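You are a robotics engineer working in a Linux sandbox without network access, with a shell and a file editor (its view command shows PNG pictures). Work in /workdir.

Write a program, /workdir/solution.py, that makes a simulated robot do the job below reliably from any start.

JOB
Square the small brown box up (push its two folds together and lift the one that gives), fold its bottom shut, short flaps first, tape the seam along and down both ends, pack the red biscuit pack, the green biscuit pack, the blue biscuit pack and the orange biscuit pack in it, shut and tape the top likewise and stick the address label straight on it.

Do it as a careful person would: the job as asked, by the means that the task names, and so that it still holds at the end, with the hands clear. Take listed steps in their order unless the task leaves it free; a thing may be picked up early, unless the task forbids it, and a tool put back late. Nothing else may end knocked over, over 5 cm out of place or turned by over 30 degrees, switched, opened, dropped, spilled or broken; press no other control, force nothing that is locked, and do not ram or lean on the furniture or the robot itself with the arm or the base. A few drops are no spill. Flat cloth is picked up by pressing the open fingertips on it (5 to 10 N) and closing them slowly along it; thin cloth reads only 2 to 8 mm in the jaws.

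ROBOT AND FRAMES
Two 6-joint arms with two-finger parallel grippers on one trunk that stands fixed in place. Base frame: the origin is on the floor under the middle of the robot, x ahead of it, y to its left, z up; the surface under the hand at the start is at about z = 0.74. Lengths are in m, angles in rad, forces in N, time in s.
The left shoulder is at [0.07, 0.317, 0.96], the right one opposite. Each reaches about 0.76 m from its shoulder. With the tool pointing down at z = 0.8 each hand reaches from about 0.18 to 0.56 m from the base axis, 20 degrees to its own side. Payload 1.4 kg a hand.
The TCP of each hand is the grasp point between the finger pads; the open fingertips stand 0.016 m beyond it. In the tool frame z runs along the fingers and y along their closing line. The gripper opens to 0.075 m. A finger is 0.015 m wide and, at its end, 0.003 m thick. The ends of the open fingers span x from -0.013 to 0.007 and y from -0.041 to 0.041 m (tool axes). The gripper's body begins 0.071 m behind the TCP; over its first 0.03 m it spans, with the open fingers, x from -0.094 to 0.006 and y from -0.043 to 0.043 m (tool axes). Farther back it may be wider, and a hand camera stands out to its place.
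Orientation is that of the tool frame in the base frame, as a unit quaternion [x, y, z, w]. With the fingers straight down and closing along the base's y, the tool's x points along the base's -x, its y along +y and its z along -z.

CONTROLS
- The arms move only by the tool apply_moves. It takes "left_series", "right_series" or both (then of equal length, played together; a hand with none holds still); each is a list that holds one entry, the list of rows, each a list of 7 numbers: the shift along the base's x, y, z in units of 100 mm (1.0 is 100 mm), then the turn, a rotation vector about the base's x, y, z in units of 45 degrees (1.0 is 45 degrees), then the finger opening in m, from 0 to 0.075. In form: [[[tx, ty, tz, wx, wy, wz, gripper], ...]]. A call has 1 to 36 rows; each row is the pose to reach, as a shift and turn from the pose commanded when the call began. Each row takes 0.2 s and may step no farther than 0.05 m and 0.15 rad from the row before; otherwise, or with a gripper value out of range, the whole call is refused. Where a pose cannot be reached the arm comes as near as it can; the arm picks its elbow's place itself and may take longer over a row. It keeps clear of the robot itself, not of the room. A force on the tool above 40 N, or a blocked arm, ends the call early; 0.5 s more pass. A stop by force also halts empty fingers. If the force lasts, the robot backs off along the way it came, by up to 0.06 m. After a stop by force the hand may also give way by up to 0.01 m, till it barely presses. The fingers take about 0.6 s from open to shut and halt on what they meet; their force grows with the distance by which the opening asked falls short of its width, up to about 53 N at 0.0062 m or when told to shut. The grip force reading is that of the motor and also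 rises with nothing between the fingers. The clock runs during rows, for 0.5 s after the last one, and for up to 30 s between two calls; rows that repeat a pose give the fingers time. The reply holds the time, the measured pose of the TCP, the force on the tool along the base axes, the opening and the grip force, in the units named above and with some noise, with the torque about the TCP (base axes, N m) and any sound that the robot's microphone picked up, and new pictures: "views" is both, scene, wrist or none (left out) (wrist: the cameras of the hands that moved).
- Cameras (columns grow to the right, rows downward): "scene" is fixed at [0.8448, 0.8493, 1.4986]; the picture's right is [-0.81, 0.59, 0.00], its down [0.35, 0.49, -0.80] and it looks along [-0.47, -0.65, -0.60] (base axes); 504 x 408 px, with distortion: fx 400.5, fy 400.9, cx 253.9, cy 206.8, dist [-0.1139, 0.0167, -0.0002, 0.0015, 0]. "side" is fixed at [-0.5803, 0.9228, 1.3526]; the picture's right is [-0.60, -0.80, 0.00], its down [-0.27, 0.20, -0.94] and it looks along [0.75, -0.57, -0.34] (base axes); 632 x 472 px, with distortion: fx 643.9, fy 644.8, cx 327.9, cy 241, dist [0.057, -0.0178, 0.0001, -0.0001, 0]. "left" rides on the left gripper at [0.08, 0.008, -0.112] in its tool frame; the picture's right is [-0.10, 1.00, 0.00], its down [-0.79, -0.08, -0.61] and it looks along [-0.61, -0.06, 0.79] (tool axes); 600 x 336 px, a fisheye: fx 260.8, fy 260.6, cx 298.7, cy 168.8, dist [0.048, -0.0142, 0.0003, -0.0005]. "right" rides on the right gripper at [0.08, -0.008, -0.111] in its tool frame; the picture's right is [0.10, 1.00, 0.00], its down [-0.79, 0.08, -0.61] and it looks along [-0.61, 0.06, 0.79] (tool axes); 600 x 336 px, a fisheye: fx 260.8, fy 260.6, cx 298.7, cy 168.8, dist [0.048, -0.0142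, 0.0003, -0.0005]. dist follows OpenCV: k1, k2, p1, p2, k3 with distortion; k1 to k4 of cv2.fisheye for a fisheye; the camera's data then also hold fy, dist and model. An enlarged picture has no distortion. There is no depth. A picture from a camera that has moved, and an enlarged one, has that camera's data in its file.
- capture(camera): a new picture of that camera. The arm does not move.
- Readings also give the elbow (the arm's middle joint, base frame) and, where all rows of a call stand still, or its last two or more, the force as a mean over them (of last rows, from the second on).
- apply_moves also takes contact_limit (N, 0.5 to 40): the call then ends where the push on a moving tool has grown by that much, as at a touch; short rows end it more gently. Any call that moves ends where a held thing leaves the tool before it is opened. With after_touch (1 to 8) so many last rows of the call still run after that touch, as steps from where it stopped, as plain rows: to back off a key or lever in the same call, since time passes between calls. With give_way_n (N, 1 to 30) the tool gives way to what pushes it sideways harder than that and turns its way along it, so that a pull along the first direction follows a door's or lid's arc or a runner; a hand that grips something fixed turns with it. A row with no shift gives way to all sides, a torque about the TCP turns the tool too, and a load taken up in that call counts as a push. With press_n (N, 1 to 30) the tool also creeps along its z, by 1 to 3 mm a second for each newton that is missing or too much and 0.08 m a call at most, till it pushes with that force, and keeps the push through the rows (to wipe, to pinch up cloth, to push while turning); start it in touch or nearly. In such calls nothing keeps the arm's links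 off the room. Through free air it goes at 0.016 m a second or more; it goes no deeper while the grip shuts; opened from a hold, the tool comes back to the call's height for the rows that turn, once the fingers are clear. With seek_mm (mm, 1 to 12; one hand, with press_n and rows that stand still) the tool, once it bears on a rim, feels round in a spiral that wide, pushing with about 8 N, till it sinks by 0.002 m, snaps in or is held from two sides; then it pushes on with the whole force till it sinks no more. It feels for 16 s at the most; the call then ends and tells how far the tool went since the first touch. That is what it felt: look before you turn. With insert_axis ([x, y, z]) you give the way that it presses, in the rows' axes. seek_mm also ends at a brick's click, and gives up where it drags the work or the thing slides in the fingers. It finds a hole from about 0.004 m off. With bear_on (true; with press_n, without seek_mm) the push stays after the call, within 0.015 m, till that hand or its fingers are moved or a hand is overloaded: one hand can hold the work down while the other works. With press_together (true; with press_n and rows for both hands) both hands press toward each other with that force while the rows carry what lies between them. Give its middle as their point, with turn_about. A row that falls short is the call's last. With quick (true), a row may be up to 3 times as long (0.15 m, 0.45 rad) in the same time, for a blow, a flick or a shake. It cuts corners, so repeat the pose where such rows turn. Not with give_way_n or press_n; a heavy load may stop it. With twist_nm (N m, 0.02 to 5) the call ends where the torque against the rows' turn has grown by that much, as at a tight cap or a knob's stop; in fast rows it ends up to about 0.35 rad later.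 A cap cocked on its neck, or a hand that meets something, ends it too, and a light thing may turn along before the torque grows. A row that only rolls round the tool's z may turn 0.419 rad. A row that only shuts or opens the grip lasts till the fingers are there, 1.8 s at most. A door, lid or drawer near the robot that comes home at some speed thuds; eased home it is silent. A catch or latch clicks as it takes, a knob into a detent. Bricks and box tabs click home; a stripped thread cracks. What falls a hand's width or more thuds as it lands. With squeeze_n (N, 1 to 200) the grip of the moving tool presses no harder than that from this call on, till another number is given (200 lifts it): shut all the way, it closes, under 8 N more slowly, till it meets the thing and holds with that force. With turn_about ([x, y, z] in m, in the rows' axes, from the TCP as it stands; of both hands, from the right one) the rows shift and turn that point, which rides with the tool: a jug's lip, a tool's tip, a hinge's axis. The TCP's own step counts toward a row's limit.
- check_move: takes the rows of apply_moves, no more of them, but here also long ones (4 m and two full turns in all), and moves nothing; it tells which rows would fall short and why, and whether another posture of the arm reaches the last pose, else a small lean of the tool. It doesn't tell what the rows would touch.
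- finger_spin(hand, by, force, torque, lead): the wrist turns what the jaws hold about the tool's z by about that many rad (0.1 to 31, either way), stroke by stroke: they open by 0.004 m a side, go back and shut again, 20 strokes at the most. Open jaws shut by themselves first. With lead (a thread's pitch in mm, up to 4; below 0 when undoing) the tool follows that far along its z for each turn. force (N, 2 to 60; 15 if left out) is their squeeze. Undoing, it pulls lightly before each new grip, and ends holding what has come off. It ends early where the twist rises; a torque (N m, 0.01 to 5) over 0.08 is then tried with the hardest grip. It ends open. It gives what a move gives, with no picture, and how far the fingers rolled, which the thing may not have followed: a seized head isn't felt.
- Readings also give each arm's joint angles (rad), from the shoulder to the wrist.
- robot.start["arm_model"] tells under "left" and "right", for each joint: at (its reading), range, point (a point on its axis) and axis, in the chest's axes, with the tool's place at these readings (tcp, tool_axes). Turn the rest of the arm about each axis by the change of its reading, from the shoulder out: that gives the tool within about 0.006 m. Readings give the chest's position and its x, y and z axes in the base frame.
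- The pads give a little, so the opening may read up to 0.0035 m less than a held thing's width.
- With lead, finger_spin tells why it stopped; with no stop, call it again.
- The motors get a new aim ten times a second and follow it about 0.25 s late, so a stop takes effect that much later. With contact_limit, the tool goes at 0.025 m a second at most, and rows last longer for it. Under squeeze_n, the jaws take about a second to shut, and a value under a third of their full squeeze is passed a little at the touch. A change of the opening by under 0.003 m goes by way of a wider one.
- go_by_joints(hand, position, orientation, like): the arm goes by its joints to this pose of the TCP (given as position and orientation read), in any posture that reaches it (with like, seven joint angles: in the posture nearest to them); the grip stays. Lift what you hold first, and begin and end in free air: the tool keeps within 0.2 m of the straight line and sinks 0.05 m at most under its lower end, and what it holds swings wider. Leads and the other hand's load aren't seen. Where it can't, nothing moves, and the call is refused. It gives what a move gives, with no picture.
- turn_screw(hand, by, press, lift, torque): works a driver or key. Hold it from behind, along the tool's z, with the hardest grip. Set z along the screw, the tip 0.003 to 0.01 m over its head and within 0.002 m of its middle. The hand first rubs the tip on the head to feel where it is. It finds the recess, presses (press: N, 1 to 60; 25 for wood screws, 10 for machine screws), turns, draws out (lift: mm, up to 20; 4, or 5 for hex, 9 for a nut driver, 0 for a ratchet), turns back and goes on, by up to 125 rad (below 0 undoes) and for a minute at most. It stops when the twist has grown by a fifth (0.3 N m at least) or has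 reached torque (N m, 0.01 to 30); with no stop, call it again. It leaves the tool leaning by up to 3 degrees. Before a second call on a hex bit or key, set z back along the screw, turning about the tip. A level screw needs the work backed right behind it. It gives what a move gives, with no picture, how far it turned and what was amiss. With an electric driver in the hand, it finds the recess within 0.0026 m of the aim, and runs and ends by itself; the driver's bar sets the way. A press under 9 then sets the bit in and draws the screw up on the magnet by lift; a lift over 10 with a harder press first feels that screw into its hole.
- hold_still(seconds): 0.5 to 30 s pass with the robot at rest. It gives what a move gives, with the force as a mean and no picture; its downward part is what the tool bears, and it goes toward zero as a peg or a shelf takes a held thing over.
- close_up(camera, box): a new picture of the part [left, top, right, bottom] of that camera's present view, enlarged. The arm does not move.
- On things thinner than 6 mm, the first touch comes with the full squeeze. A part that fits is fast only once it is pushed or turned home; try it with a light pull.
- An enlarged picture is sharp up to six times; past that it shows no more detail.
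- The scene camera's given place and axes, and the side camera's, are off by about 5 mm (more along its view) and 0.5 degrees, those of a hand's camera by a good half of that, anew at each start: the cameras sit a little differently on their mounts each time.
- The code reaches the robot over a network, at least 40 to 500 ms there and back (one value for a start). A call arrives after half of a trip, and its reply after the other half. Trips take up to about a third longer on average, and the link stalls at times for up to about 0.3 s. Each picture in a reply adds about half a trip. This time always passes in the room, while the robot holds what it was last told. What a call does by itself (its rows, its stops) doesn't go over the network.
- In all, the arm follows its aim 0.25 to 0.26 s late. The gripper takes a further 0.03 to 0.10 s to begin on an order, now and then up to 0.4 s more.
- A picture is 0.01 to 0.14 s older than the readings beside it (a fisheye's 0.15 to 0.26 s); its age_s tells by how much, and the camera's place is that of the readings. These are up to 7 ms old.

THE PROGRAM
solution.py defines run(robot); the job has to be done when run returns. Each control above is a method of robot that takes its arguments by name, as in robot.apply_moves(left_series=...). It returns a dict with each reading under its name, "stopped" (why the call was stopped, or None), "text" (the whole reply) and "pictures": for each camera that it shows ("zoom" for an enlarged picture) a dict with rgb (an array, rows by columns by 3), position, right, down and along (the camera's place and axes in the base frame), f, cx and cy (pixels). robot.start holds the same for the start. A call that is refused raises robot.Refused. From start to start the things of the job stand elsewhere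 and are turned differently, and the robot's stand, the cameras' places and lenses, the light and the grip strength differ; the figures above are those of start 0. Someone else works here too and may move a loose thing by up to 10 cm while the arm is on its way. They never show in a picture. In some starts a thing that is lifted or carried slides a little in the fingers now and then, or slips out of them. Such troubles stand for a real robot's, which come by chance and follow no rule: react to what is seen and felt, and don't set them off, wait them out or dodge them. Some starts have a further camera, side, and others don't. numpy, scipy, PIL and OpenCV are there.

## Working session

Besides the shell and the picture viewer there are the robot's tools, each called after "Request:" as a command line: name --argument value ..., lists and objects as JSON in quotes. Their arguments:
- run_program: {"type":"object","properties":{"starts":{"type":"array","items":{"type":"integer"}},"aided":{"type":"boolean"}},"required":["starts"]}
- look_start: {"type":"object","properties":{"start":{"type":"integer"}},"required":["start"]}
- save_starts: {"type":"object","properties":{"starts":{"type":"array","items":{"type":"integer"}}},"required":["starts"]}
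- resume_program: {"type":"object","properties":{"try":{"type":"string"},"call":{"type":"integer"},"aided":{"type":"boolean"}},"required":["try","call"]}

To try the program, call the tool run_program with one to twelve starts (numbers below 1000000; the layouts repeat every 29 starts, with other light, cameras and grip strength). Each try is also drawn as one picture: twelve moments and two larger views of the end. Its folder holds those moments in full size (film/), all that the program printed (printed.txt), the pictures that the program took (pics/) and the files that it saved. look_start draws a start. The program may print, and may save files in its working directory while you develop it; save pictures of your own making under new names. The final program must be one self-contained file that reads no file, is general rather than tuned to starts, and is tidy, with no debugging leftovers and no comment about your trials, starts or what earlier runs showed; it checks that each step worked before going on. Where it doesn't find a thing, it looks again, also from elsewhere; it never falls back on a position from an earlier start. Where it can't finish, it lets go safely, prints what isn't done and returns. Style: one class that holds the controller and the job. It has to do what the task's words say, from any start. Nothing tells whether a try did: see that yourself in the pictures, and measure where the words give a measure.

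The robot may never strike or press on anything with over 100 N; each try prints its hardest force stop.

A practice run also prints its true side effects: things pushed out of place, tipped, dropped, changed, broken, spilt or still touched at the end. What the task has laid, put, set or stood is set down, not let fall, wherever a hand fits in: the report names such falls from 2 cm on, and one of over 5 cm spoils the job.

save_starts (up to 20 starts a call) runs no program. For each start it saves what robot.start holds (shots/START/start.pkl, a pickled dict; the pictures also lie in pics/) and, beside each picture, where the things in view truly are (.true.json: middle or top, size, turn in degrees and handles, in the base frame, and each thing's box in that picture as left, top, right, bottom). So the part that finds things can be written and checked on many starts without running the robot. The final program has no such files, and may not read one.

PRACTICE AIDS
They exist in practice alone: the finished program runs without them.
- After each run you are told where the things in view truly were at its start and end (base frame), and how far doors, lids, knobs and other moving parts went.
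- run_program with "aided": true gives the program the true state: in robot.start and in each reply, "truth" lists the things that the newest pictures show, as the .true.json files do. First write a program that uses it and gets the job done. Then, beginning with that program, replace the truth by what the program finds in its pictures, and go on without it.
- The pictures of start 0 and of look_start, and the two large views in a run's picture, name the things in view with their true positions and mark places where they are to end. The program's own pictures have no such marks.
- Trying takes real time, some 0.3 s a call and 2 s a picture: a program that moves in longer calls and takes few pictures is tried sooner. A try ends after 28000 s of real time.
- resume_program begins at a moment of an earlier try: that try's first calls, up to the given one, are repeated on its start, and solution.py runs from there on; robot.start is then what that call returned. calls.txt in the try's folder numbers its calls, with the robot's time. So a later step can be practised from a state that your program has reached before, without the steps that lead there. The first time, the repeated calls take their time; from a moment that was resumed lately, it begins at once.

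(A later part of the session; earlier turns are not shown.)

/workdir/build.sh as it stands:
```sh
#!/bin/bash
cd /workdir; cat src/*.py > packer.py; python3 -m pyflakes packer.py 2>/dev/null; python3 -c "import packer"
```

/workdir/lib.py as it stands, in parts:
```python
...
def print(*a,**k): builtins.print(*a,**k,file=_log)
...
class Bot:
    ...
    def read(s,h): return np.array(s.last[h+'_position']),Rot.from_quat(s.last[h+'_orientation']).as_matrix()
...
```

View /workdir/pics/a.png

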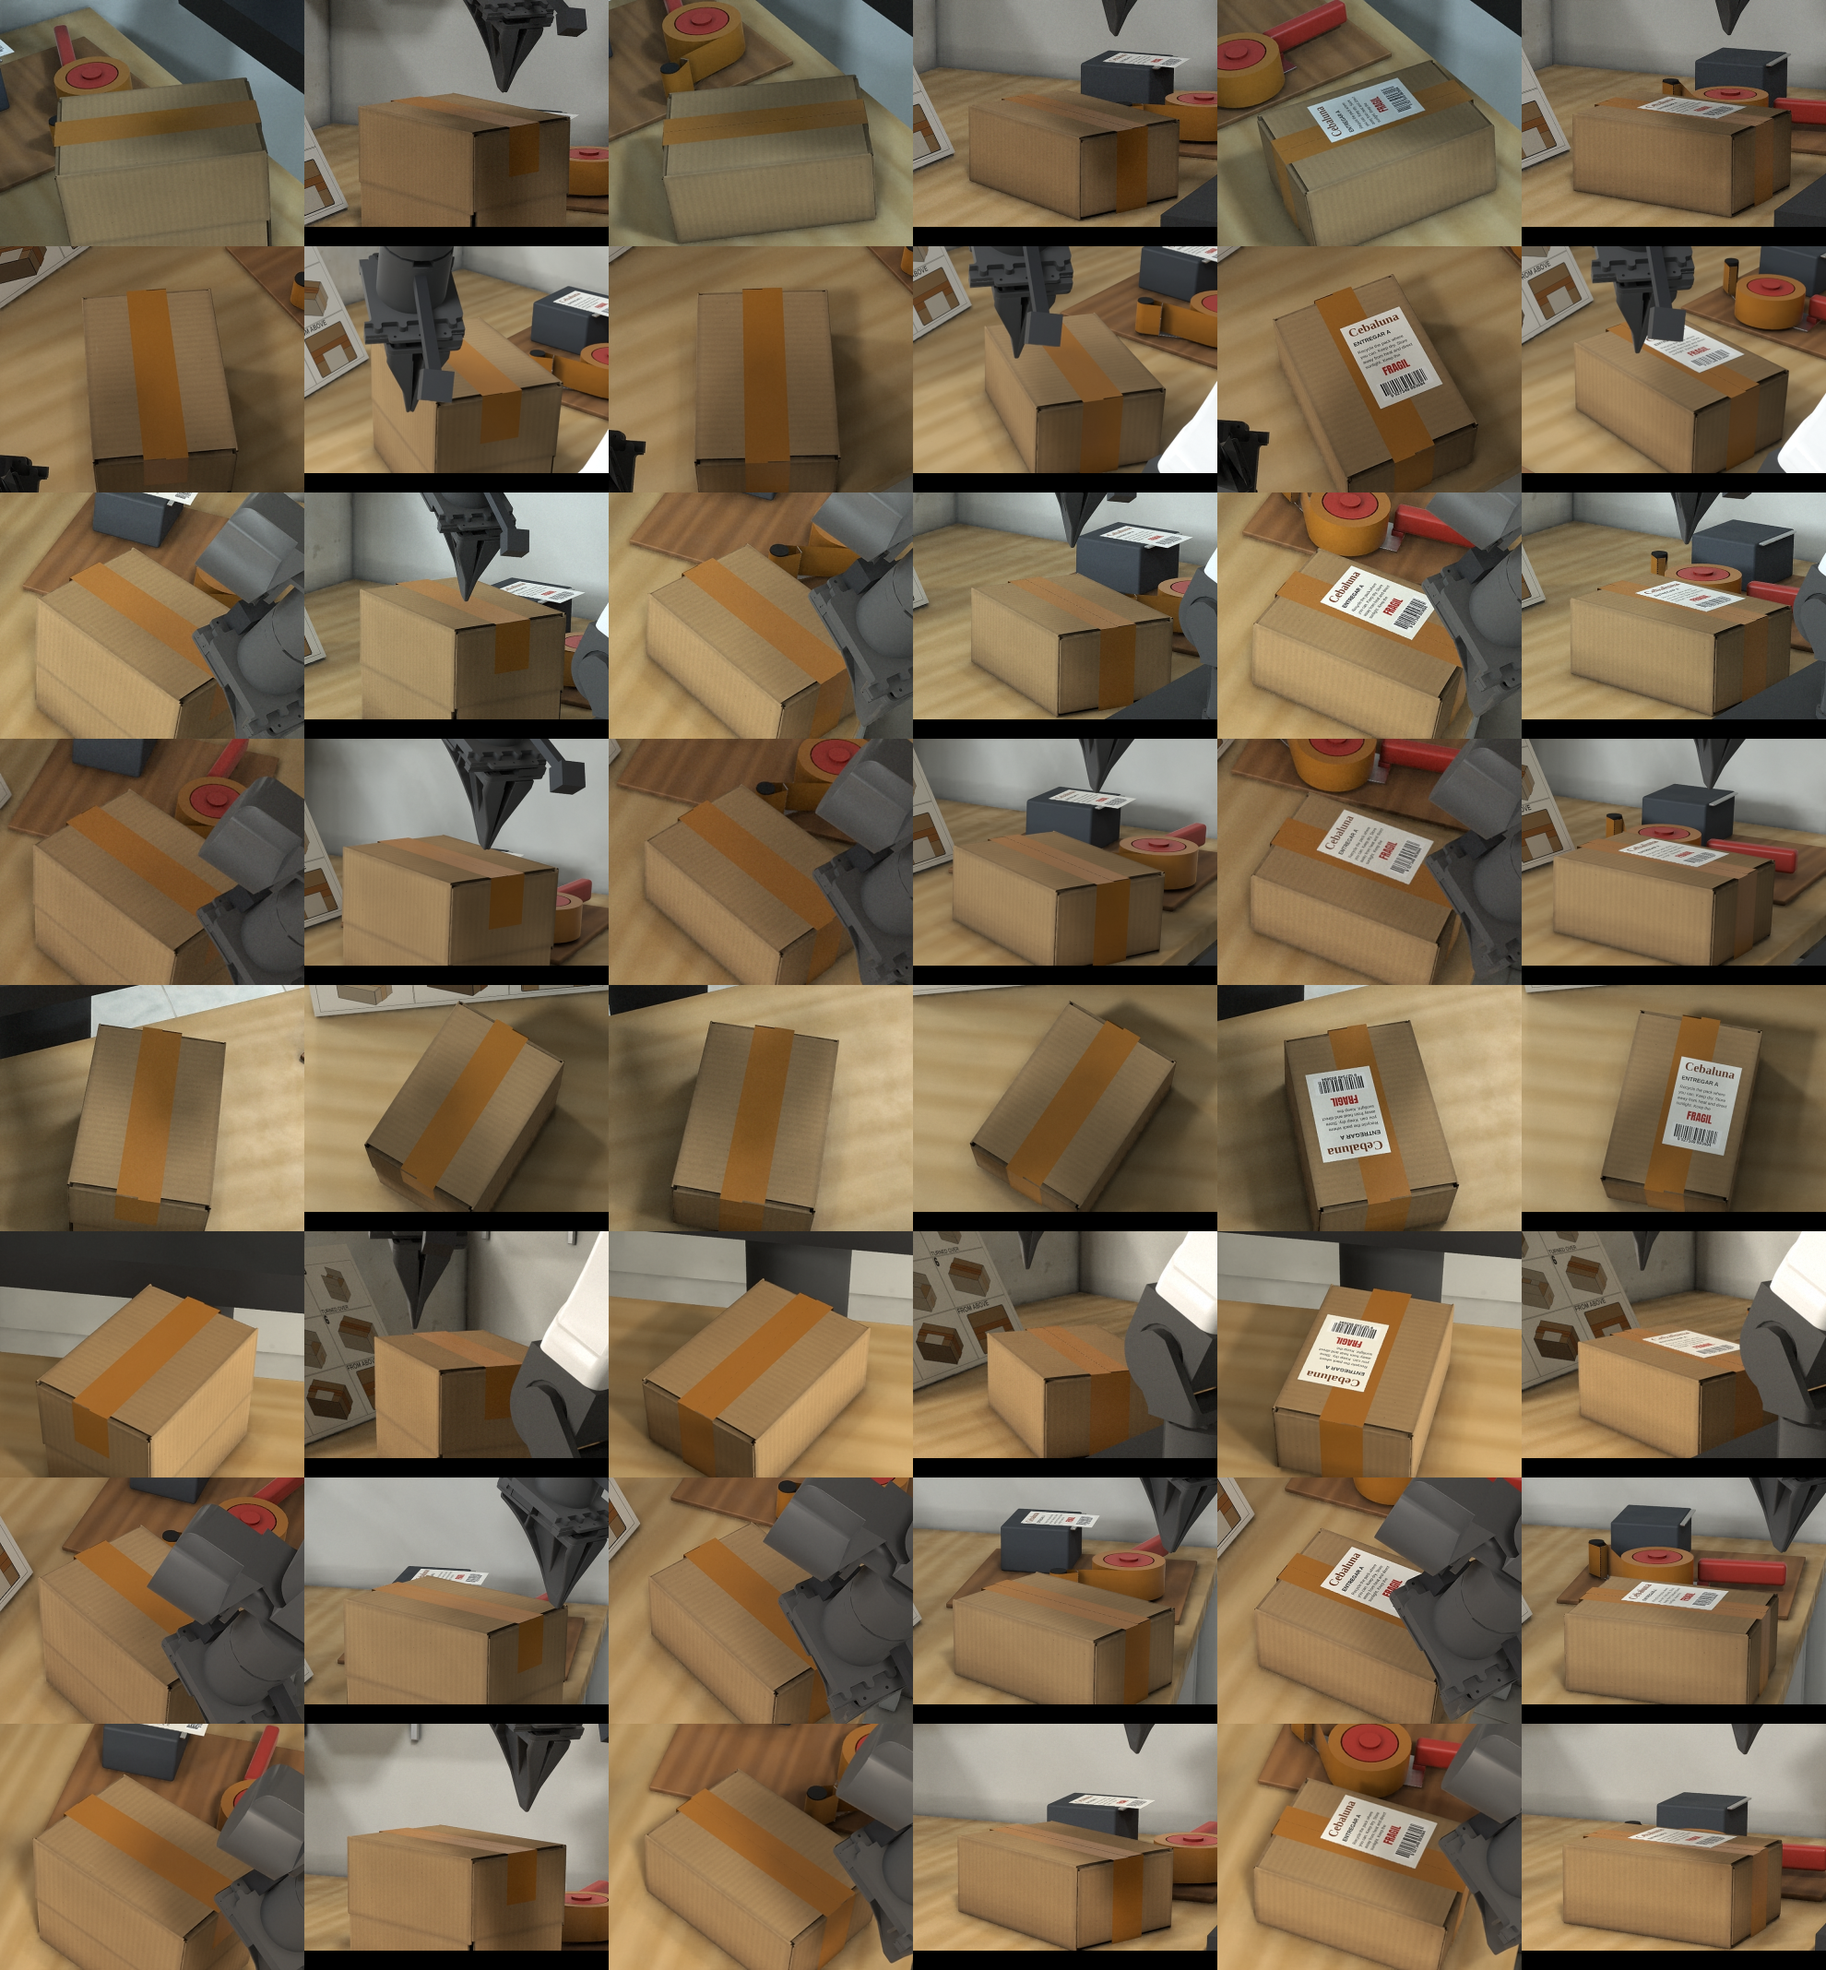

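```bash
cd /workdir; wc -l /tmp/m1.txt; tail -n 80 /tmp/m1.txt | cut -c1-220; pgrep -fa mock.py
```

```text
0 /tmp/m1.txt
18717 timeout 250 python3 mock.py 0 1 2 3 4 5 6 7 8
```

```bash
cd /workdir; ./build.sh; wc -l packer.py; python3 -m pyflakes packer.py; python3 -c "import ast;ast.parse(open('packer.py').read());print('ok')"
```

```text
1800 packer.py
ok
python3.13: No module named pyflakes
```

```bash
cd /workdir; sed -n 1,900p packer.py | head -c 29000
```

```text
"""Square up the small brown box, tape its bottom, pack it, tape its top and label it.

Lengths are in m and forces in N. Angles are in degrees, joint angles in rad.
A hand's way is a list of (position, axes, opening, force); a None or a missing entry keeps its value.
"""
import re
from contextlib import suppress
from functools import lru_cache, partial
from itertools import product
from types import SimpleNamespace

import cv2
import numpy as np
from scipy.ndimage import map_coordinates
from scipy.spatial.transform import Rotation

EX, EY, UP = np.eye(3)
FLAT = np.array([1.0, 1.0, 0.0])
ZERO = np.zeros(3)
DEG = np.pi / 180
SHARES = np.linspace(0, 1, 7)


def rot(vector):
    return cv2.Rodrigues(np.asarray(vector, float) * DEG)[0]


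def rx(angle):
    return rot(angle * EX)


def ry(angle):
    return rot(angle * EY)


def rz(angle):
    return rot(angle * UP)


def turn_of(axes):
    return Rotation.from_matrix(axes).as_rotvec() / DEG


def sin(angle):
    return np.sin(angle * DEG)


def cos(angle):
    return np.cos(angle * DEG)


def norm(vector):
    return np.linalg.norm(vector, axis=-1)


def unit(vector):
    return vector / (norm(vector)[..., None] + 1e-12)


def heading(vector):
    return np.arctan2(vector[1], vector[0]) / DEG


def wrap(angle, period=360):
    return (angle + period / 2) % period - period / 2


def aim(yaw=0.0, tilt=0.0):
    """Tool axes with the fingers down, tilted towards the heading yaw."""
    return rz(yaw) @ ry(180 - tilt)


def inward(arm, tilt, forward=0.0):
    """Tool axes with the fingers down, tilted towards the other hand and then forward."""
    return ry(-forward) @ rx(-arm.side * tilt) @ aim()


def by_tip(axes, tip, y=0.0, z=0.016):
    """The tool pose that puts its point (0, y, z) at tip."""
    return tip - y * axes[:, 1] - z * axes[:, 2], axes


class Packer:
    """The controller and the job. A step that cannot be done raises RuntimeError."""

    # The arms: joint ranges, stiffness (N m / rad) and the lag that friction causes.
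    LOW = np.array([-2.583, -1.536, 0.33, -1.536, 0.035, -2.059])
    HIGH = np.array([3.019, 2.059, 3.054, 1.536, 3.107, 2.059])
    STIFFNESS = np.array([80.0, 80.0, 80.0, 10.0, 10.0, 10.0])
    LAG = np.array([0.35, 1.12, 1.15, 1.35, 1.0, 1.05]) * DEG
    HAND = np.array([[0.044, 0, 0.1664], [0.0455, 0, 0.1645]])  # wrist to TCP, as read and as seen
    PLAY = np.array([0.17, 0.08, 0.06, 0.14, 0.25, 0.25])

    CALIBRATION = [(-10, -10, 130, 35, 65, -25), (-10, 35, 100, 75, 30, 5), (40, 50, 40, 75, 85, -95),
                   (60, 20, 115, 55, 145, -75), (85, 30, 85, 65, 140, 105)]

    TABLE = 0.74
    CARD, FLAP, SLOT = 0.0035, 0.075, 0.004
    ROLLER = np.array([0.2345, -0.0345, 0])  # in the gun's frame: x along the handle, z towards the hub
    NOISE = 3.0  # px, of one edge point
    SURE = 0.55  # the share of its edges by which a thing counts as seen
    ON_TABLE = (0.008, 0.008, 0.0005, 3, 0.2, 0.2)
    LOOSE = (0.008, 0.008, 0.004, 3, 2, 2)
    IN_HAND = (0.004, 0.004, 0.004, 3, 3, 3)
    PACKS = {"red": (8, 12), "green": (110, 45), "blue": (218, 35), "orange": (30, 8)}  # hue and its leeway
    STATES = {"flat": dict(lying=-1, rack=-88), "flat, turned": dict(lying=-1, rack=-88, turn=180),
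              "tube": dict(lying=-1, rack=-12), "standing": dict(rack=-8), "upright": dict(lower=90),
              "shut": dict(upper=[90] * 4), "lying": dict(lying=1, upper=[90] * 4)}
    SHAPES = {
        **dict.fromkeys(PACKS, [((0, 0, 0), (0.05, 0.098, 0.038))]),
        "pack board": [((0, 0, 0), (0.2, 0.28, 0.008))],
        "tape board": [((0, 0, 0), (0.34, 0.3, 0.008))],
        "label": [((0, 0, 0), (0.114, 0.076, 0.0001))],
        "feeder": [((0, 0, 0), (0.114, 0.076, 0.0001)), ((0.03, 0, -0.038), (0.108, 0.118, 0.073))],
        "gun": [((0.007, 0, 0), (0.122, 0.02, 0.031)), ((0.131, 0.028, 0), (0.104, 0.048)),
                ((0.131, 0.028, 0), (0.073, 0.05)), (ROLLER, (0.024, 0.052)),
                ((0, 0, -0.028), ((0.06, 0.043), (0.06, -0.011), (0.238, -0.032), (0.241, -0.025), (0.163, 0.043), 0.002))],
    }

    def __init__(self, robot):
        self.robot = robot
        self.reply = robot.start
        self.random = np.random.default_rng(0)
        self.lenses = dict(robot.start["pictures"])
        self.fixed = [name for name in ("scene", "side") if name in self.lenses]
        self.left, self.right = self.arms = [
            SimpleNamespace(name=name, side=side, aim=(None, None, 0.075, ZERO), load=None, lever=ZERO)
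            for name, side in (("left", 1), ("right", -1))]
        self.known, self.slots, self.doubt = {}, {}, np.zeros((0, 0))
        self.things, self.shapes, self.contents = {}, dict(self.SHAPES), {}
        self.heard, self.settled, self.gun_home = [], set(), None
        for arm in self.arms:
            self.assume(arm.name + " joints", [0, 0.4, 0.1, 0.7, 0, 0], [0.9, 0.7, 0.7, 2.2, 2.2, 3.2])
            self.assume(arm.name + " foot", [0.003, -0.001, 0, 0, -0.6, 0], [0.009, 0.003, 0.003, 0.3, 0.5, 0.1])
            self.assume(arm.name + " play", np.zeros(6), self.PLAY)
            self.assume(arm.name, [0, 0.001, -0.001, 0, 0, 0], [0.002, 0.002, 0.003] + [0.2] * 3)
            self.adopt(arm)
        for name in self.fixed:
            self.assume(name, np.zeros(6), [0.004, 0.004, 0.008] + [0.35] * 3)

    def assume(self, name, mean, spread):
        """Set what is believed of a thing or an error, and forget what was seen of it."""
        if name not in self.slots:
            self.slots[name] = len(self.doubt) + np.arange(len(mean))
            self.doubt = np.pad(self.doubt, (0, len(mean)))
        slots = self.slots[name]
        self.known[name] = np.array(mean, float)
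        self.doubt[slots], self.doubt[:, slots] = 0, 0
        self.doubt[slots, slots] = np.square(spread)

    # ------------------------------------------------------------------ arm model

    def forward(self, arm, q, known=None):
        """TCP, tool axes and the places of shoulder, elbow and wrist joints; with known errors, the true ones."""
        q, foot, swing = q / DEG, np.array([0.06, 0.3 * arm.side, 0.96]), np.eye(3)
        if known:
            q = q + known[arm.name + " joints"] + known[arm.name + " play"]
            foot, swing = foot + known[arm.name + " foot"][:3], rot(known[arm.name + " foot"][3:])
        swing = swing @ rz(-arm.side * q[0])
        shoulder = foot + 0.02 * swing[:, 0]
        elbow = shoulder + swing @ ry(q[1]) @ [0, 0, 0.264]
        wrist = elbow + swing @ ry(q[1] + q[2]) @ [-0.06, 0, 0.245]
        pitch = swing @ ry(q[1] + q[2] + q[3] - 90)
        knuckle = wrist + 0.0739 * pitch[:, 0]
        axes = pitch @ rz(arm.side * (q[4] - 90)) @ rx(-arm.side * q[5]) @ ry(90)
        return knuckle + axes @ self.HAND[1 if known else 0], axes, (shoulder, elbow, wrist, knuckle)

    def inverse(self, arm, p, axes):
        """The joint readings at which the tool truly has this pose, and how far they stay inside their ranges."""
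        foot = self.known[arm.name + " foot"]
        w = (p - axes @ self.HAND[1] - [0.06, 0.3 * arm.side, 0.96] - foot[:3]) @ rot(foot[3:])
        local = rz(-heading(w)) @ rot(-foot[3:]) @ axes
        yaw = np.arcsin(np.clip(local[1, 2], -1, 1))
        pitch = np.arctan2(-local[2, 2], local[0, 2])
        rest = (ry(pitch / DEG) @ rz(yaw / DEG)).T @ local
        out, high = norm(w[:2]) - 0.02 - 0.0739 * np.cos(pitch), w[2] + 0.0739 * np.sin(pitch)
        upper, lower, span = 0.264, 0.25224, np.hypot(out, high)
        bend = np.arccos(np.clip((span ** 2 - upper ** 2 - lower ** 2) / (2 * upper * lower), -1, 1))
        lift = np.arctan2(out, high) - np.arctan2(lower * np.sin(bend), upper + lower * np.cos(bend))
        bend += 0.24017
        q = np.array([-arm.side * heading(w) * DEG, lift, bend, pitch + np.pi / 2 - lift - bend,
                      np.pi / 2 + arm.side * yaw, -arm.side * np.arctan2(rest[1, 0], -rest[2, 0])])
        q -= (self.known[arm.name + " joints"] + self.known[arm.name + " play"]) * DEG
        return q, min((q - self.LOW).min(), (self.HIGH - q).min())

    def torques(self, arm, q, force, lever):
        """Joint torques that push with force at the point lever (tool axes)."""
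        p, axes, (shoulder, elbow, wrist, knuckle) = self.forward(arm, q)
        across = rz(-arm.side * q[0] / DEG)[:, 1]
        spin = np.array([-arm.side * UP, across, across, across,
                         arm.side * np.cross(unit(knuckle - wrist), across), -arm.side * axes[:, 2]])
        pivots = np.array([[0.06, 0.3 * arm.side, 0.96], shoulder, elbow, wrist, knuckle, knuckle])
        return (spin * np.cross(p + axes @ lever - pivots, force)).sum(1)

    def joints(self, arm):
        return np.delete(self.reply[arm.name + "_joint angles"], 2)

    def pose(self, arm):
        """Where the tool is, by the readings and the errors that the cameras found."""
        return self.forward(arm, self.joints(arm), self.known)[:2]

    def reading(self, arm):
        return (np.array(self.reply[arm.name + "_position"]),
                Rotation.from_quat(self.reply[arm.name + "_orientation"]).as_matrix())

    def width(self, arm):
        return self.reply[arm.name + "_width"]

    def body(self, arm, q, width):
        """The arm and its hand as balls (x, y, z, radius)."""
        p, axes, (shoulder, elbow, wrist, knuckle) = self.forward(arm, q, self.known)
        hand = [np.linspace((-0.044, 0, -0.115, 0.032), (-0.044, 0, -0.166, 0.034), 4),
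                np.linspace((0, 0, -0.118, 0.007), (0.07, 0, -0.118, 0.007), 7),
                np.linspace((-0.008, -0.032, -0.064, 0.01), (-0.008, 0.032, -0.064, 0.01), 7)]
        hand += [np.linspace((-0.008, y, -0.084, 0.014), (-0.081, y, -0.084, 0.014), 6)
                 for y in (-0.03, -0.01, 0.01, 0.03)]
        hand += [np.linspace((0.003, s * (width / 2 + 0.002), 0.013, 0.003),
                             (x, s * (width / 2 + 0.011), -0.055, 0.011), 12)
                 for s in (-1, 1) for x in (-0.003, -0.02, -0.037, -0.055, -0.085)]
        hand = np.vstack(hand + [(0.087, 0, -0.118, 0.018)])
        hand[:, :3] = p + hand[:, :3] @ axes.T
        across = rz(-arm.side * q[0] / DEG)[:, 1]
        crook = elbow + 0.05 * np.cross(unit(wrist - elbow), across)
        motor = knuckle + 0.06 * np.cross(unit(knuckle - wrist), across)
        links = [np.linspace((*a, 0.043), (*b, 0.038), n) for a, b, n in
                 ((shoulder, elbow, 12), (crook, wrist, 12), (wrist, knuckle, 3), (knuckle, motor, 3))]
        return np.vstack([hand] + links)

    # ------------------------------------------------------------------ moving

    def call(self, control, **arguments):
        reply = getattr(self.robot, control)(**arguments)
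        if "left_position" in reply:
            self.reply = reply
        self.heard += re.findall(r"\b(?:rip|snap)\b", reply["text"])
        return reply

    def adopt(self, arm):
        """After a stop the robot's command is the measured pose."""
        arm.sent = self.reading(arm)
        arm.course = self.joints(arm)
        arm.trend = np.zeros(6)
        arm.aim = (*self.pose(arm), arm.aim[2], ZERO)

    def sync(self, arm, p, axes):
        """Go by joints, after which the robot's command is known."""
        q = self.inverse(arm, p, axes)[0]
        sent = self.forward(arm, q)[:2]
        self.call("go_by_joints", hand=arm.name, position=sent[0].tolist(),
                  orientation=Rotation.from_matrix(sent[1]).as_quat().tolist())
        arm.sent, arm.course, arm.trend = sent, q, np.zeros(6)
        arm.aim = (p, axes, arm.aim[2], ZERO)

    @staticmethod
    def blend(a, b, share):
        return (a[0] + share * (b[0] - a[0]), rot(share * turn_of(b[1] @ a[1].T)) @ a[1],
                *(u + share * (v - u) for u, v in zip(a[2:], b[2:])))

    def refine(self, legs, step, turn):
        """Cut the legs (one list of the hands' waypoints for each moment) into short rows."""
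        rows = []
        for before, after in zip(legs, legs[1:]):
            need = max(max(norm(b[0] - a[0]) / step, norm(turn_of(b[1] @ a[1].T)) / turn,
                           *(norm(v - u) / 3 for u, v in zip(a[3:], b[3:]))) for a, b in zip(before, after))
            count = max(1, int(np.ceil(need - 1e-6)))
            rows += [[self.blend(a, b, (i + 1) / count) for a, b in zip(before, after)] for i in range(count)]
        return rows

    def command(self, arm, p, axes, grip, force):
        """The pose to command so that the soft joints reach p and axes and push with force."""
        q = self.inverse(arm, *self.easy(arm, p, axes, 0.02))[0]
        torque = self.torques(arm, q, force, arm.lever)
        if arm.load:
            torque += self.torques(arm, q, arm.load[0] * UP, arm.load[1])
        arm.trend = np.clip(arm.trend + (q - arm.course) / (0.15 * DEG), -1, 1)
        arm.course = q
        q = np.clip(q + self.LAG * arm.trend + torque / self.STIFFNESS, self.LOW + 0.01, self.HIGH - 0.01)
        return (*self.forward(arm, q)[:2], grip)

    def move(self, left=None, right=None, step=0.025, turn=4.6, hold=0, **options):
        """Play the hands' ways together."""
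        arms, ways = zip(*[(arm, way if isinstance(way, list) else [way])
                           for arm, way in zip(self.arms, (left, right)) if way is not None])
        legs = [[arm.aim for arm in arms]]
        for i in range(max(map(len, ways))):
            legs.append([tuple(old if new is None else new
                               for old, new in zip(last, (*way[min(i, len(way) - 1)], *[None] * 4)))
                         for last, way in zip(legs[-1], ways)])
        path = self.refine(legs, step, turn)
        rows = [[self.command(arm, *point) for arm, point in zip(arms, row)] for row in path + path[-1:] * hold]
        rows = self.refine([[(*arm.sent, arm.aim[2]) for arm in arms]] + rows, 0.048, 8.3)
        for arm, point in zip(arms, legs[-1]):
            arm.aim = point
        while rows:
            series = np.array([[[*(p - arm.sent[0]) * 10, *turn_of(axes @ arm.sent[1].T) / 45, np.clip(grip, 0, 0.075)]
                                for arm, (p, axes, grip) in zip(arms, row)] for row in rows[:36]])
            count = int(np.argmax(np.append(norm(series[..., 3:6]).max(1) > 3.6, True)))
            reply = self.call("apply_moves", **options,
                              **{arm.name + "_series": [series[:count, i].tolist()] for i, arm in enumerate(arms)})
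            for arm, point in zip(arms, rows[count - 1]):
                arm.sent = point[:2]
            rows = rows[count:]
            gaps = re.findall(r"short by ([\d.]+) m and ([\d.]+) rad", reply["text"])
            if reply["stopped"] or any(float(shift) > 0.006 or float(angle) > 0.06 for shift, angle in gaps):
                for arm in self.arms if reply["stopped"] else arms:
                    self.adopt(arm)
                raise RuntimeError(reply["stopped"] or "a pose is out of reach")

    def go(self, arm, *way, **options):
        """Move one hand along its waypoints."""
        self.move(**{arm.name: list(way)}, **options)

    def both(self, ways, arms=None, **options):
        """Move both hands, or these; ways(arm) gives each one's waypoints."""
        self.move(**{arm.name: ways(arm) for arm in arms or self.arms}, **options)

    def swing(self, arm, p, axes, grip=None, arch=0.0, **options):
        """Move one hand in a straight line in joint space, raised midway by that share of the distance."""
        a, b = self.inverse(arm, *arm.aim[:2])[0], self.inverse(arm, p, axes)[0]
        rise, way = min(arch * norm((p - arm.aim[0]) * FLAT), 0.07) * UP, []
        for share in SHARES[1:]:
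            p, axes = self.forward(arm, a + share * (b - a), self.known)[:2]
            way.append((p + rise * sin(180 * share), axes, grip, ZERO))
        self.go(arm, *way, **{"turn": 7.5, "step": 0.04, **options})

    def easy(self, arm, p, axes, margin=0.05):
        """The pose, leaned as far as the ranges of elbow and wrist need."""
        for _ in range(14):
            q = self.inverse(arm, p, axes)[0]
            outward = max((self.LOW[2] - q[2]) / 4 + margin, q[3] - self.HIGH[3] + margin, 0) / DEG
            lean = outward or min(q[3] - self.LOW[3] - margin, 0) / DEG
            if abs(lean) < 0.1:
                break
            axes = rot(-np.clip(0.6 * lean, -3, 3) * rz(-arm.side * q[0] / DEG)[:, 1]) @ axes
        return p, axes

    # ------------------------------------------------------------------ cameras

    def picture(self, name, point=None, radius=0.15):
        """A picture of that camera, or an enlarged one of what lies within radius of point."""
        if point is None:
            shot = self.call("capture", camera=name)["pictures"][name]
        else:
            lens = self.lenses[name]
            middle = self.project(lens, self.frame_of(lens), point)
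            half = lens["f"] * radius / norm(point - lens["position"]) * np.array([1.2, 1.0])
            size = np.array(lens["rgb"].shape[1::-1])
            low = np.clip(middle - half, 0, size - 40)
            box = np.r_[low, np.clip(middle + half, low + 40, size)]
            shot = self.call("close_up", camera=name, box=box.astype(int).tolist())["pictures"]["zoom"]
        shot = dict(shot, name=name, joints={arm.name: self.joints(arm) for arm in self.arms},
                    widths={arm.name: self.width(arm) for arm in self.arms})
        for arm in self.arms:
            if arm.name == name:
                p, axes = self.forward(arm, self.joints(arm))[:2]
                place, frame = self.frame_of(shot)
                shot["mount"] = axes.T @ (place - p), axes.T @ frame
        return shot

    @staticmethod
    def frame_of(shot):
        return np.array(shot["position"]), np.column_stack([shot["right"], shot["down"], shot["along"]])

    def camera(self, shot, known=None):
        """Where the camera truly stood, by what is known of its errors."""
        known, name = known or self.known, shot["name"]
        error = known[name]
        if name in self.fixed:
            place, frame = self.frame_of(shot)
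            return place + self.frame_of(self.lenses[name])[1] @ error[:3], rot(error[3:]) @ frame
        p, axes = self.forward(getattr(self, name), shot["joints"][name], known)[:2]
        return p + axes @ (shot["mount"][0] + error[:3]), axes @ rot(error[3:]) @ shot["mount"][1]

    @staticmethod
    def project(shot, camera, points):
        x, y, z = np.moveaxis((points - camera[0]) @ camera[1], -1, 0)
        k = shot.get("dist")
        if shot.get("model") == "fisheye":
            r = np.hypot(x, y) + 1e-12
            t = np.minimum(np.arctan2(r, z), 1.7)
            scale = t * (1 + k[0] * t ** 2 + k[1] * t ** 4 + k[2] * t ** 6 + k[3] * t ** 8) / r
            x, y = x * scale, y * scale
        else:
            x, y = x / np.maximum(z, 0.01), y / np.maximum(z, 0.01)
            if shot.get("model") == "radial":
                r2 = np.minimum(x * x + y * y, 1.5)
                scale = 1 + k[0] * r2 + k[1] * r2 ** 2 + k[4] * r2 ** 3
                x, y = (x * scale + 2 * k[2] * x * y + k[3] * (r2 + 2 * x * x),
                        y * scale + 2 * k[3] * x * y + k[2] * (r2 + 2 * y * y))
        return np.stack([shot["f"] * x + shot["cx"], shot.get("fy", shot["f"]) * y + shot["cy"]], -1)

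    # ------------------------------------------------------------------ shapes

    def expect(self, name, middle, yaw=0.0, stance=np.eye(3), spread=ON_TABLE, more=(), more_spread=()):
        """Say where a thing should be. Its unknowns: middle, yaw, two tilts, then those of its shape."""
        self.things[name] = stance
        self.assume(name, [*middle, yaw, 0, 0, *more], [*spread, *more_spread])

    def placed(self, name, known=None):
        """The middle and the axes of a thing."""
        values = (known or self.known)[name]
        return values[:3], rz(values[3]) @ ry(values[4]) @ rx(values[5]) @ self.things[name]

    def solids(self, name, known):
        """A thing as prisms (middle, axes, size). A size is a diameter, two sides or corners, then a height."""
        middle, axes = self.placed(name, known)
        if name == "box":
            parts = self.panels(*known[name][6:])
        else:
            parts = [(np.array(part[0]), np.eye(3), part[1]) for part in self.shapes[name]]
        return [(middle + axes @ place, axes @ turn, size) for place, turn, size in parts]

    def panels(self, rack, *flaps):
        """Walls and flaps (far, left, near, right; upper ones first). The seam runs along y."""
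        panels = []
        across = rz(rack) @ EX
        for i, (place, along) in enumerate([(0.075 * across, EY), (0.11 * EY, -across),
                                            (-0.075 * across, -EY), (-0.11 * EY, across)]):
            axes = np.column_stack([np.cross(along, UP), along, UP])
            place = place + self.CARD / 2 * axes[:, 0]
            length, height = (0.15, 0.0445) if i % 2 else (0.22, 0.048)
            panels.append((place, axes, (self.CARD, length, 2 * height)))
            for end, angle in ((1, flaps[i]), (-1, flaps[i + 4])):
                turned = axes @ ry(-end * angle)
                panels.append((place + end * (height * UP + self.FLAP / 2 * turned[:, 2]), turned,
                               (self.CARD, length - self.SLOT, self.FLAP)))
        return panels

    @staticmethod
    @lru_cache(None)
    def prism(size):
        """A solid's edge points with points a little farther along, and its faces' normals and distances."""
        *plan, height = size
        if len(plan) == 1:
            angles = np.linspace(0, 360, int(plan[0] * 500), endpoint=False)
            plan = np.c_[cos(angles), sin(angles)] * plan / 2
        elif len(plan) == 2:
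            plan = np.array([(-1, -1), (1, -1), (1, 1), (-1, 1)]) * plan / 2
        corners, half = np.pad(plan, ((0, 0), (0, 1))), height / 2 * UP
        sides = np.roll(corners, -1, 0) - corners
        lines = [(corner + end, side) for corner, side in zip(corners, sides) for end in (-half, half)]
        lines += [(corner - half, 2 * half) for corner in corners if len(corners) < 8]
        points = [[start + (i + 0.5 + ahead) / count * line for ahead in (0, 0.01)]
                  for start, line in lines for count in [round(norm(line) / 0.008)] for i in range(count)]
        normals = unit(np.cross(sides, UP))
        return (np.array(points).swapaxes(0, 1), np.vstack([normals, UP, -UP]),
                np.r_[(normals * corners).sum(1), height / 2, height / 2])

    def outline(self, solids):
        return np.concatenate([middle + self.prism(size)[0] @ axes.T for middle, axes, size in solids], 1)

    def room(self, balls, but):
        """How far the balls stay from all things but that one."""
        gaps = [((balls[:, :3] - middle) @ axes @ self.prism(size)[1].T - self.prism(size)[2]).max(1) - balls[:, 3]
                for name in self.things if name != but for middle, axes, size in self.solids(name, self.known)]
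        return np.min(gaps)

    def in_sight(self, name, eye, alone=False):
        """Which of a thing's edge points no solid hides from the eye."""
        solids = self.solids(name, self.known)
        points = self.outline(solids)[0]
        owner = np.concatenate([np.full(self.prism(solid[2])[0].shape[1], i) for i, solid in enumerate(solids)])
        others = [solid for other in self.things if other != name and name != "label" and not alone
                  for solid in self.solids(other, self.known)]
        seen = np.ones(len(points), bool)
        if name == "box":  # a shut seam shows no edge
            x, _, z = ((points - self.placed(name)[0]) @ self.placed(name)[1]).T
            seen = (np.abs(x) > 0.012) | (np.where(z > 0, *self.known[name][[7, 11]]) < 86)
        for i, (middle, axes, size) in enumerate(solids + others):
            grow = np.where((owner == i) | (i >= len(solids)), -0.0002, 0.0005)[:, None]
            _, normals, distances = self.prism(size)
            rates = unit(eye - points) @ axes @ normals.T + 1e-9
            meets = (distances + grow - (points - middle) @ axes @ normals.T) / rates
            seen &= np.where(rates < 0, meets, 0).max(1, initial=0) >= np.where(rates > 0, meets, np.inf).min(1)
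        return seen

    # ------------------------------------------------------------------ fitting shapes to pictures

    def edges(self, shot, blur=0):
        """Edge strength in eight directions; blurred, it is taken relative to its surroundings."""
        work = shot.setdefault("work", {})
        if not work:
            image = cv2.GaussianBlur(np.log(shot["rgb"].astype(np.float32) + 20), (0, 0), 0.9)
            gx, gy = (cv2.Sobel(image, cv2.CV_32F, *order) / 8 for order in ((1, 0), (0, 1)))
            maps = np.array([norm(gx * float(cos(a)) + gy * float(sin(a))) for a in np.arange(8) * 22.5])
            level = 0.012 + 2 * np.median(maps[:, ::4, ::4])
            maps = np.maximum(maps - 0.6 * np.roll(maps, 4, 0), 0)
            work["clear"] = self.clear(shot)
            work[0] = maps / (maps + level) * work["clear"]
        if blur not in work:
            def smooth(image, sigma):
                return cv2.GaussianBlur(image, (0, 0), sigma)

            share = smooth(work["clear"], 2 * blur + 3) + 1e-3
            work[blur] = np.array([smooth(m - work["clear"] * smooth(m, 2 * blur + 3) / share, blur) for m in work[0]])
        return work[blur]

    def clear(self, shot):
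        """1 where neither an arm nor the picture's rim is in the way."""
        height, width = shot["rgb"].shape[:2]
        mask = np.pad(np.ones((height - 4, width - 4), np.float32), 2)
        if shot.get("model") == "fisheye":
            rows, columns = np.ogrid[:height, :width]
            mask *= np.hypot(columns - shot["cx"], rows - shot["cy"]) < 290
        eye, axes = camera = self.camera(shot)
        for arm in self.arms:
            own = arm.name == shot["name"]
            balls = self.body(arm, shot["joints"][arm.name], shot["widths"][arm.name])
            balls = balls[(balls[:, :3] - eye) @ axes[:, 2] > 0.055]
            radii = shot["f"] * (balls[:, 3] + (0.002 if own else 0.005)) / norm(balls[:, :3] - eye)
            for middle, radius in zip(self.project(shot, camera, balls[:, :3]), radii):
                cv2.circle(mask, tuple(np.clip(middle, -5000, 5000).astype(int).tolist()), int(radius + 2), 0, -1)
        return mask

    def pixels(self, shot, chosen, known):
        """Where the chosen edge points of each thing fall in the picture."""
        points = [self.outline(self.solids(name, known))[:, seen] for name, seen in chosen.items()]
        return self.project(shot, self.camera(shot, known), np.concatenate(points, 1))

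    def linear(self, shot, names, keys):
        """Visible edge points: pixel, normal, direction, and the pixel's change with each unknown."""
        eye = self.camera(shot)[0]
        chosen = {name: self.in_sight(name, eye) for name in names}
        here, ahead = self.pixels(shot, chosen, self.known)
        owner = np.repeat(names, [seen.sum() for seen in chosen.values()])
        slopes = []
        for key in keys:
            for step in np.eye(len(self.known[key])) * 1e-5:
                slope, known = np.zeros_like(here), {**self.known, key: self.known[key] + step}
                if key in chosen:
                    slope[owner == key] = self.pixels(shot, {key: chosen[key]}, known)[0] - here[owner == key]
                elif key.startswith(shot["name"]):
                    slope = self.pixels(shot, chosen, known)[0] - here
                slopes.append(slope / 1e-5)
        normal = unit(ahead - here)[:, ::-1] * [1, -1]
        keep = ((here > -30) & (here < np.array(shot["rgb"].shape[1::-1]) + 30)).all(1)
        return SimpleNamespace(shot=shot, pixel=here[keep], normal=normal[keep],
                               direction=np.round(heading(normal[keep].T) / 22.5).astype(int) % 8,
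                               slope=np.stack(slopes, -1)[keep])

    def score(self, shot, blur, direction, pixel):
        maps = self.edges(shot, blur)
        x, y = (np.clip(pixel[..., i] + 0.5, 0, maps.shape[2 - i] - 1).astype(int) for i in (0, 1))
        return maps[direction, y, x].sum(-1)

    def search(self, views, root):
        """Draw guesses from the doubt, and narrow down on those whose edges match best."""
        slopes = np.concatenate([np.einsum("ni,nik->nk", view.normal, view.slope) for view in views]) @ root
        sizes, modes = np.linalg.svd(slopes / np.sqrt(len(slopes)), full_matrices=False)[1:]
        modes = modes[:max(1, (sizes > 0.4).sum())]
        moves = [(view.slope[::2] @ root @ modes.T).reshape(-1, len(modes)).T.astype(np.float32) for view in views]
        results = []
        for _ in range(3):
            mean, doubt = np.zeros(len(modes)), np.eye(len(modes))
            for blur in [b for b in (6, 6, 4, 4, 4, 2.5
```

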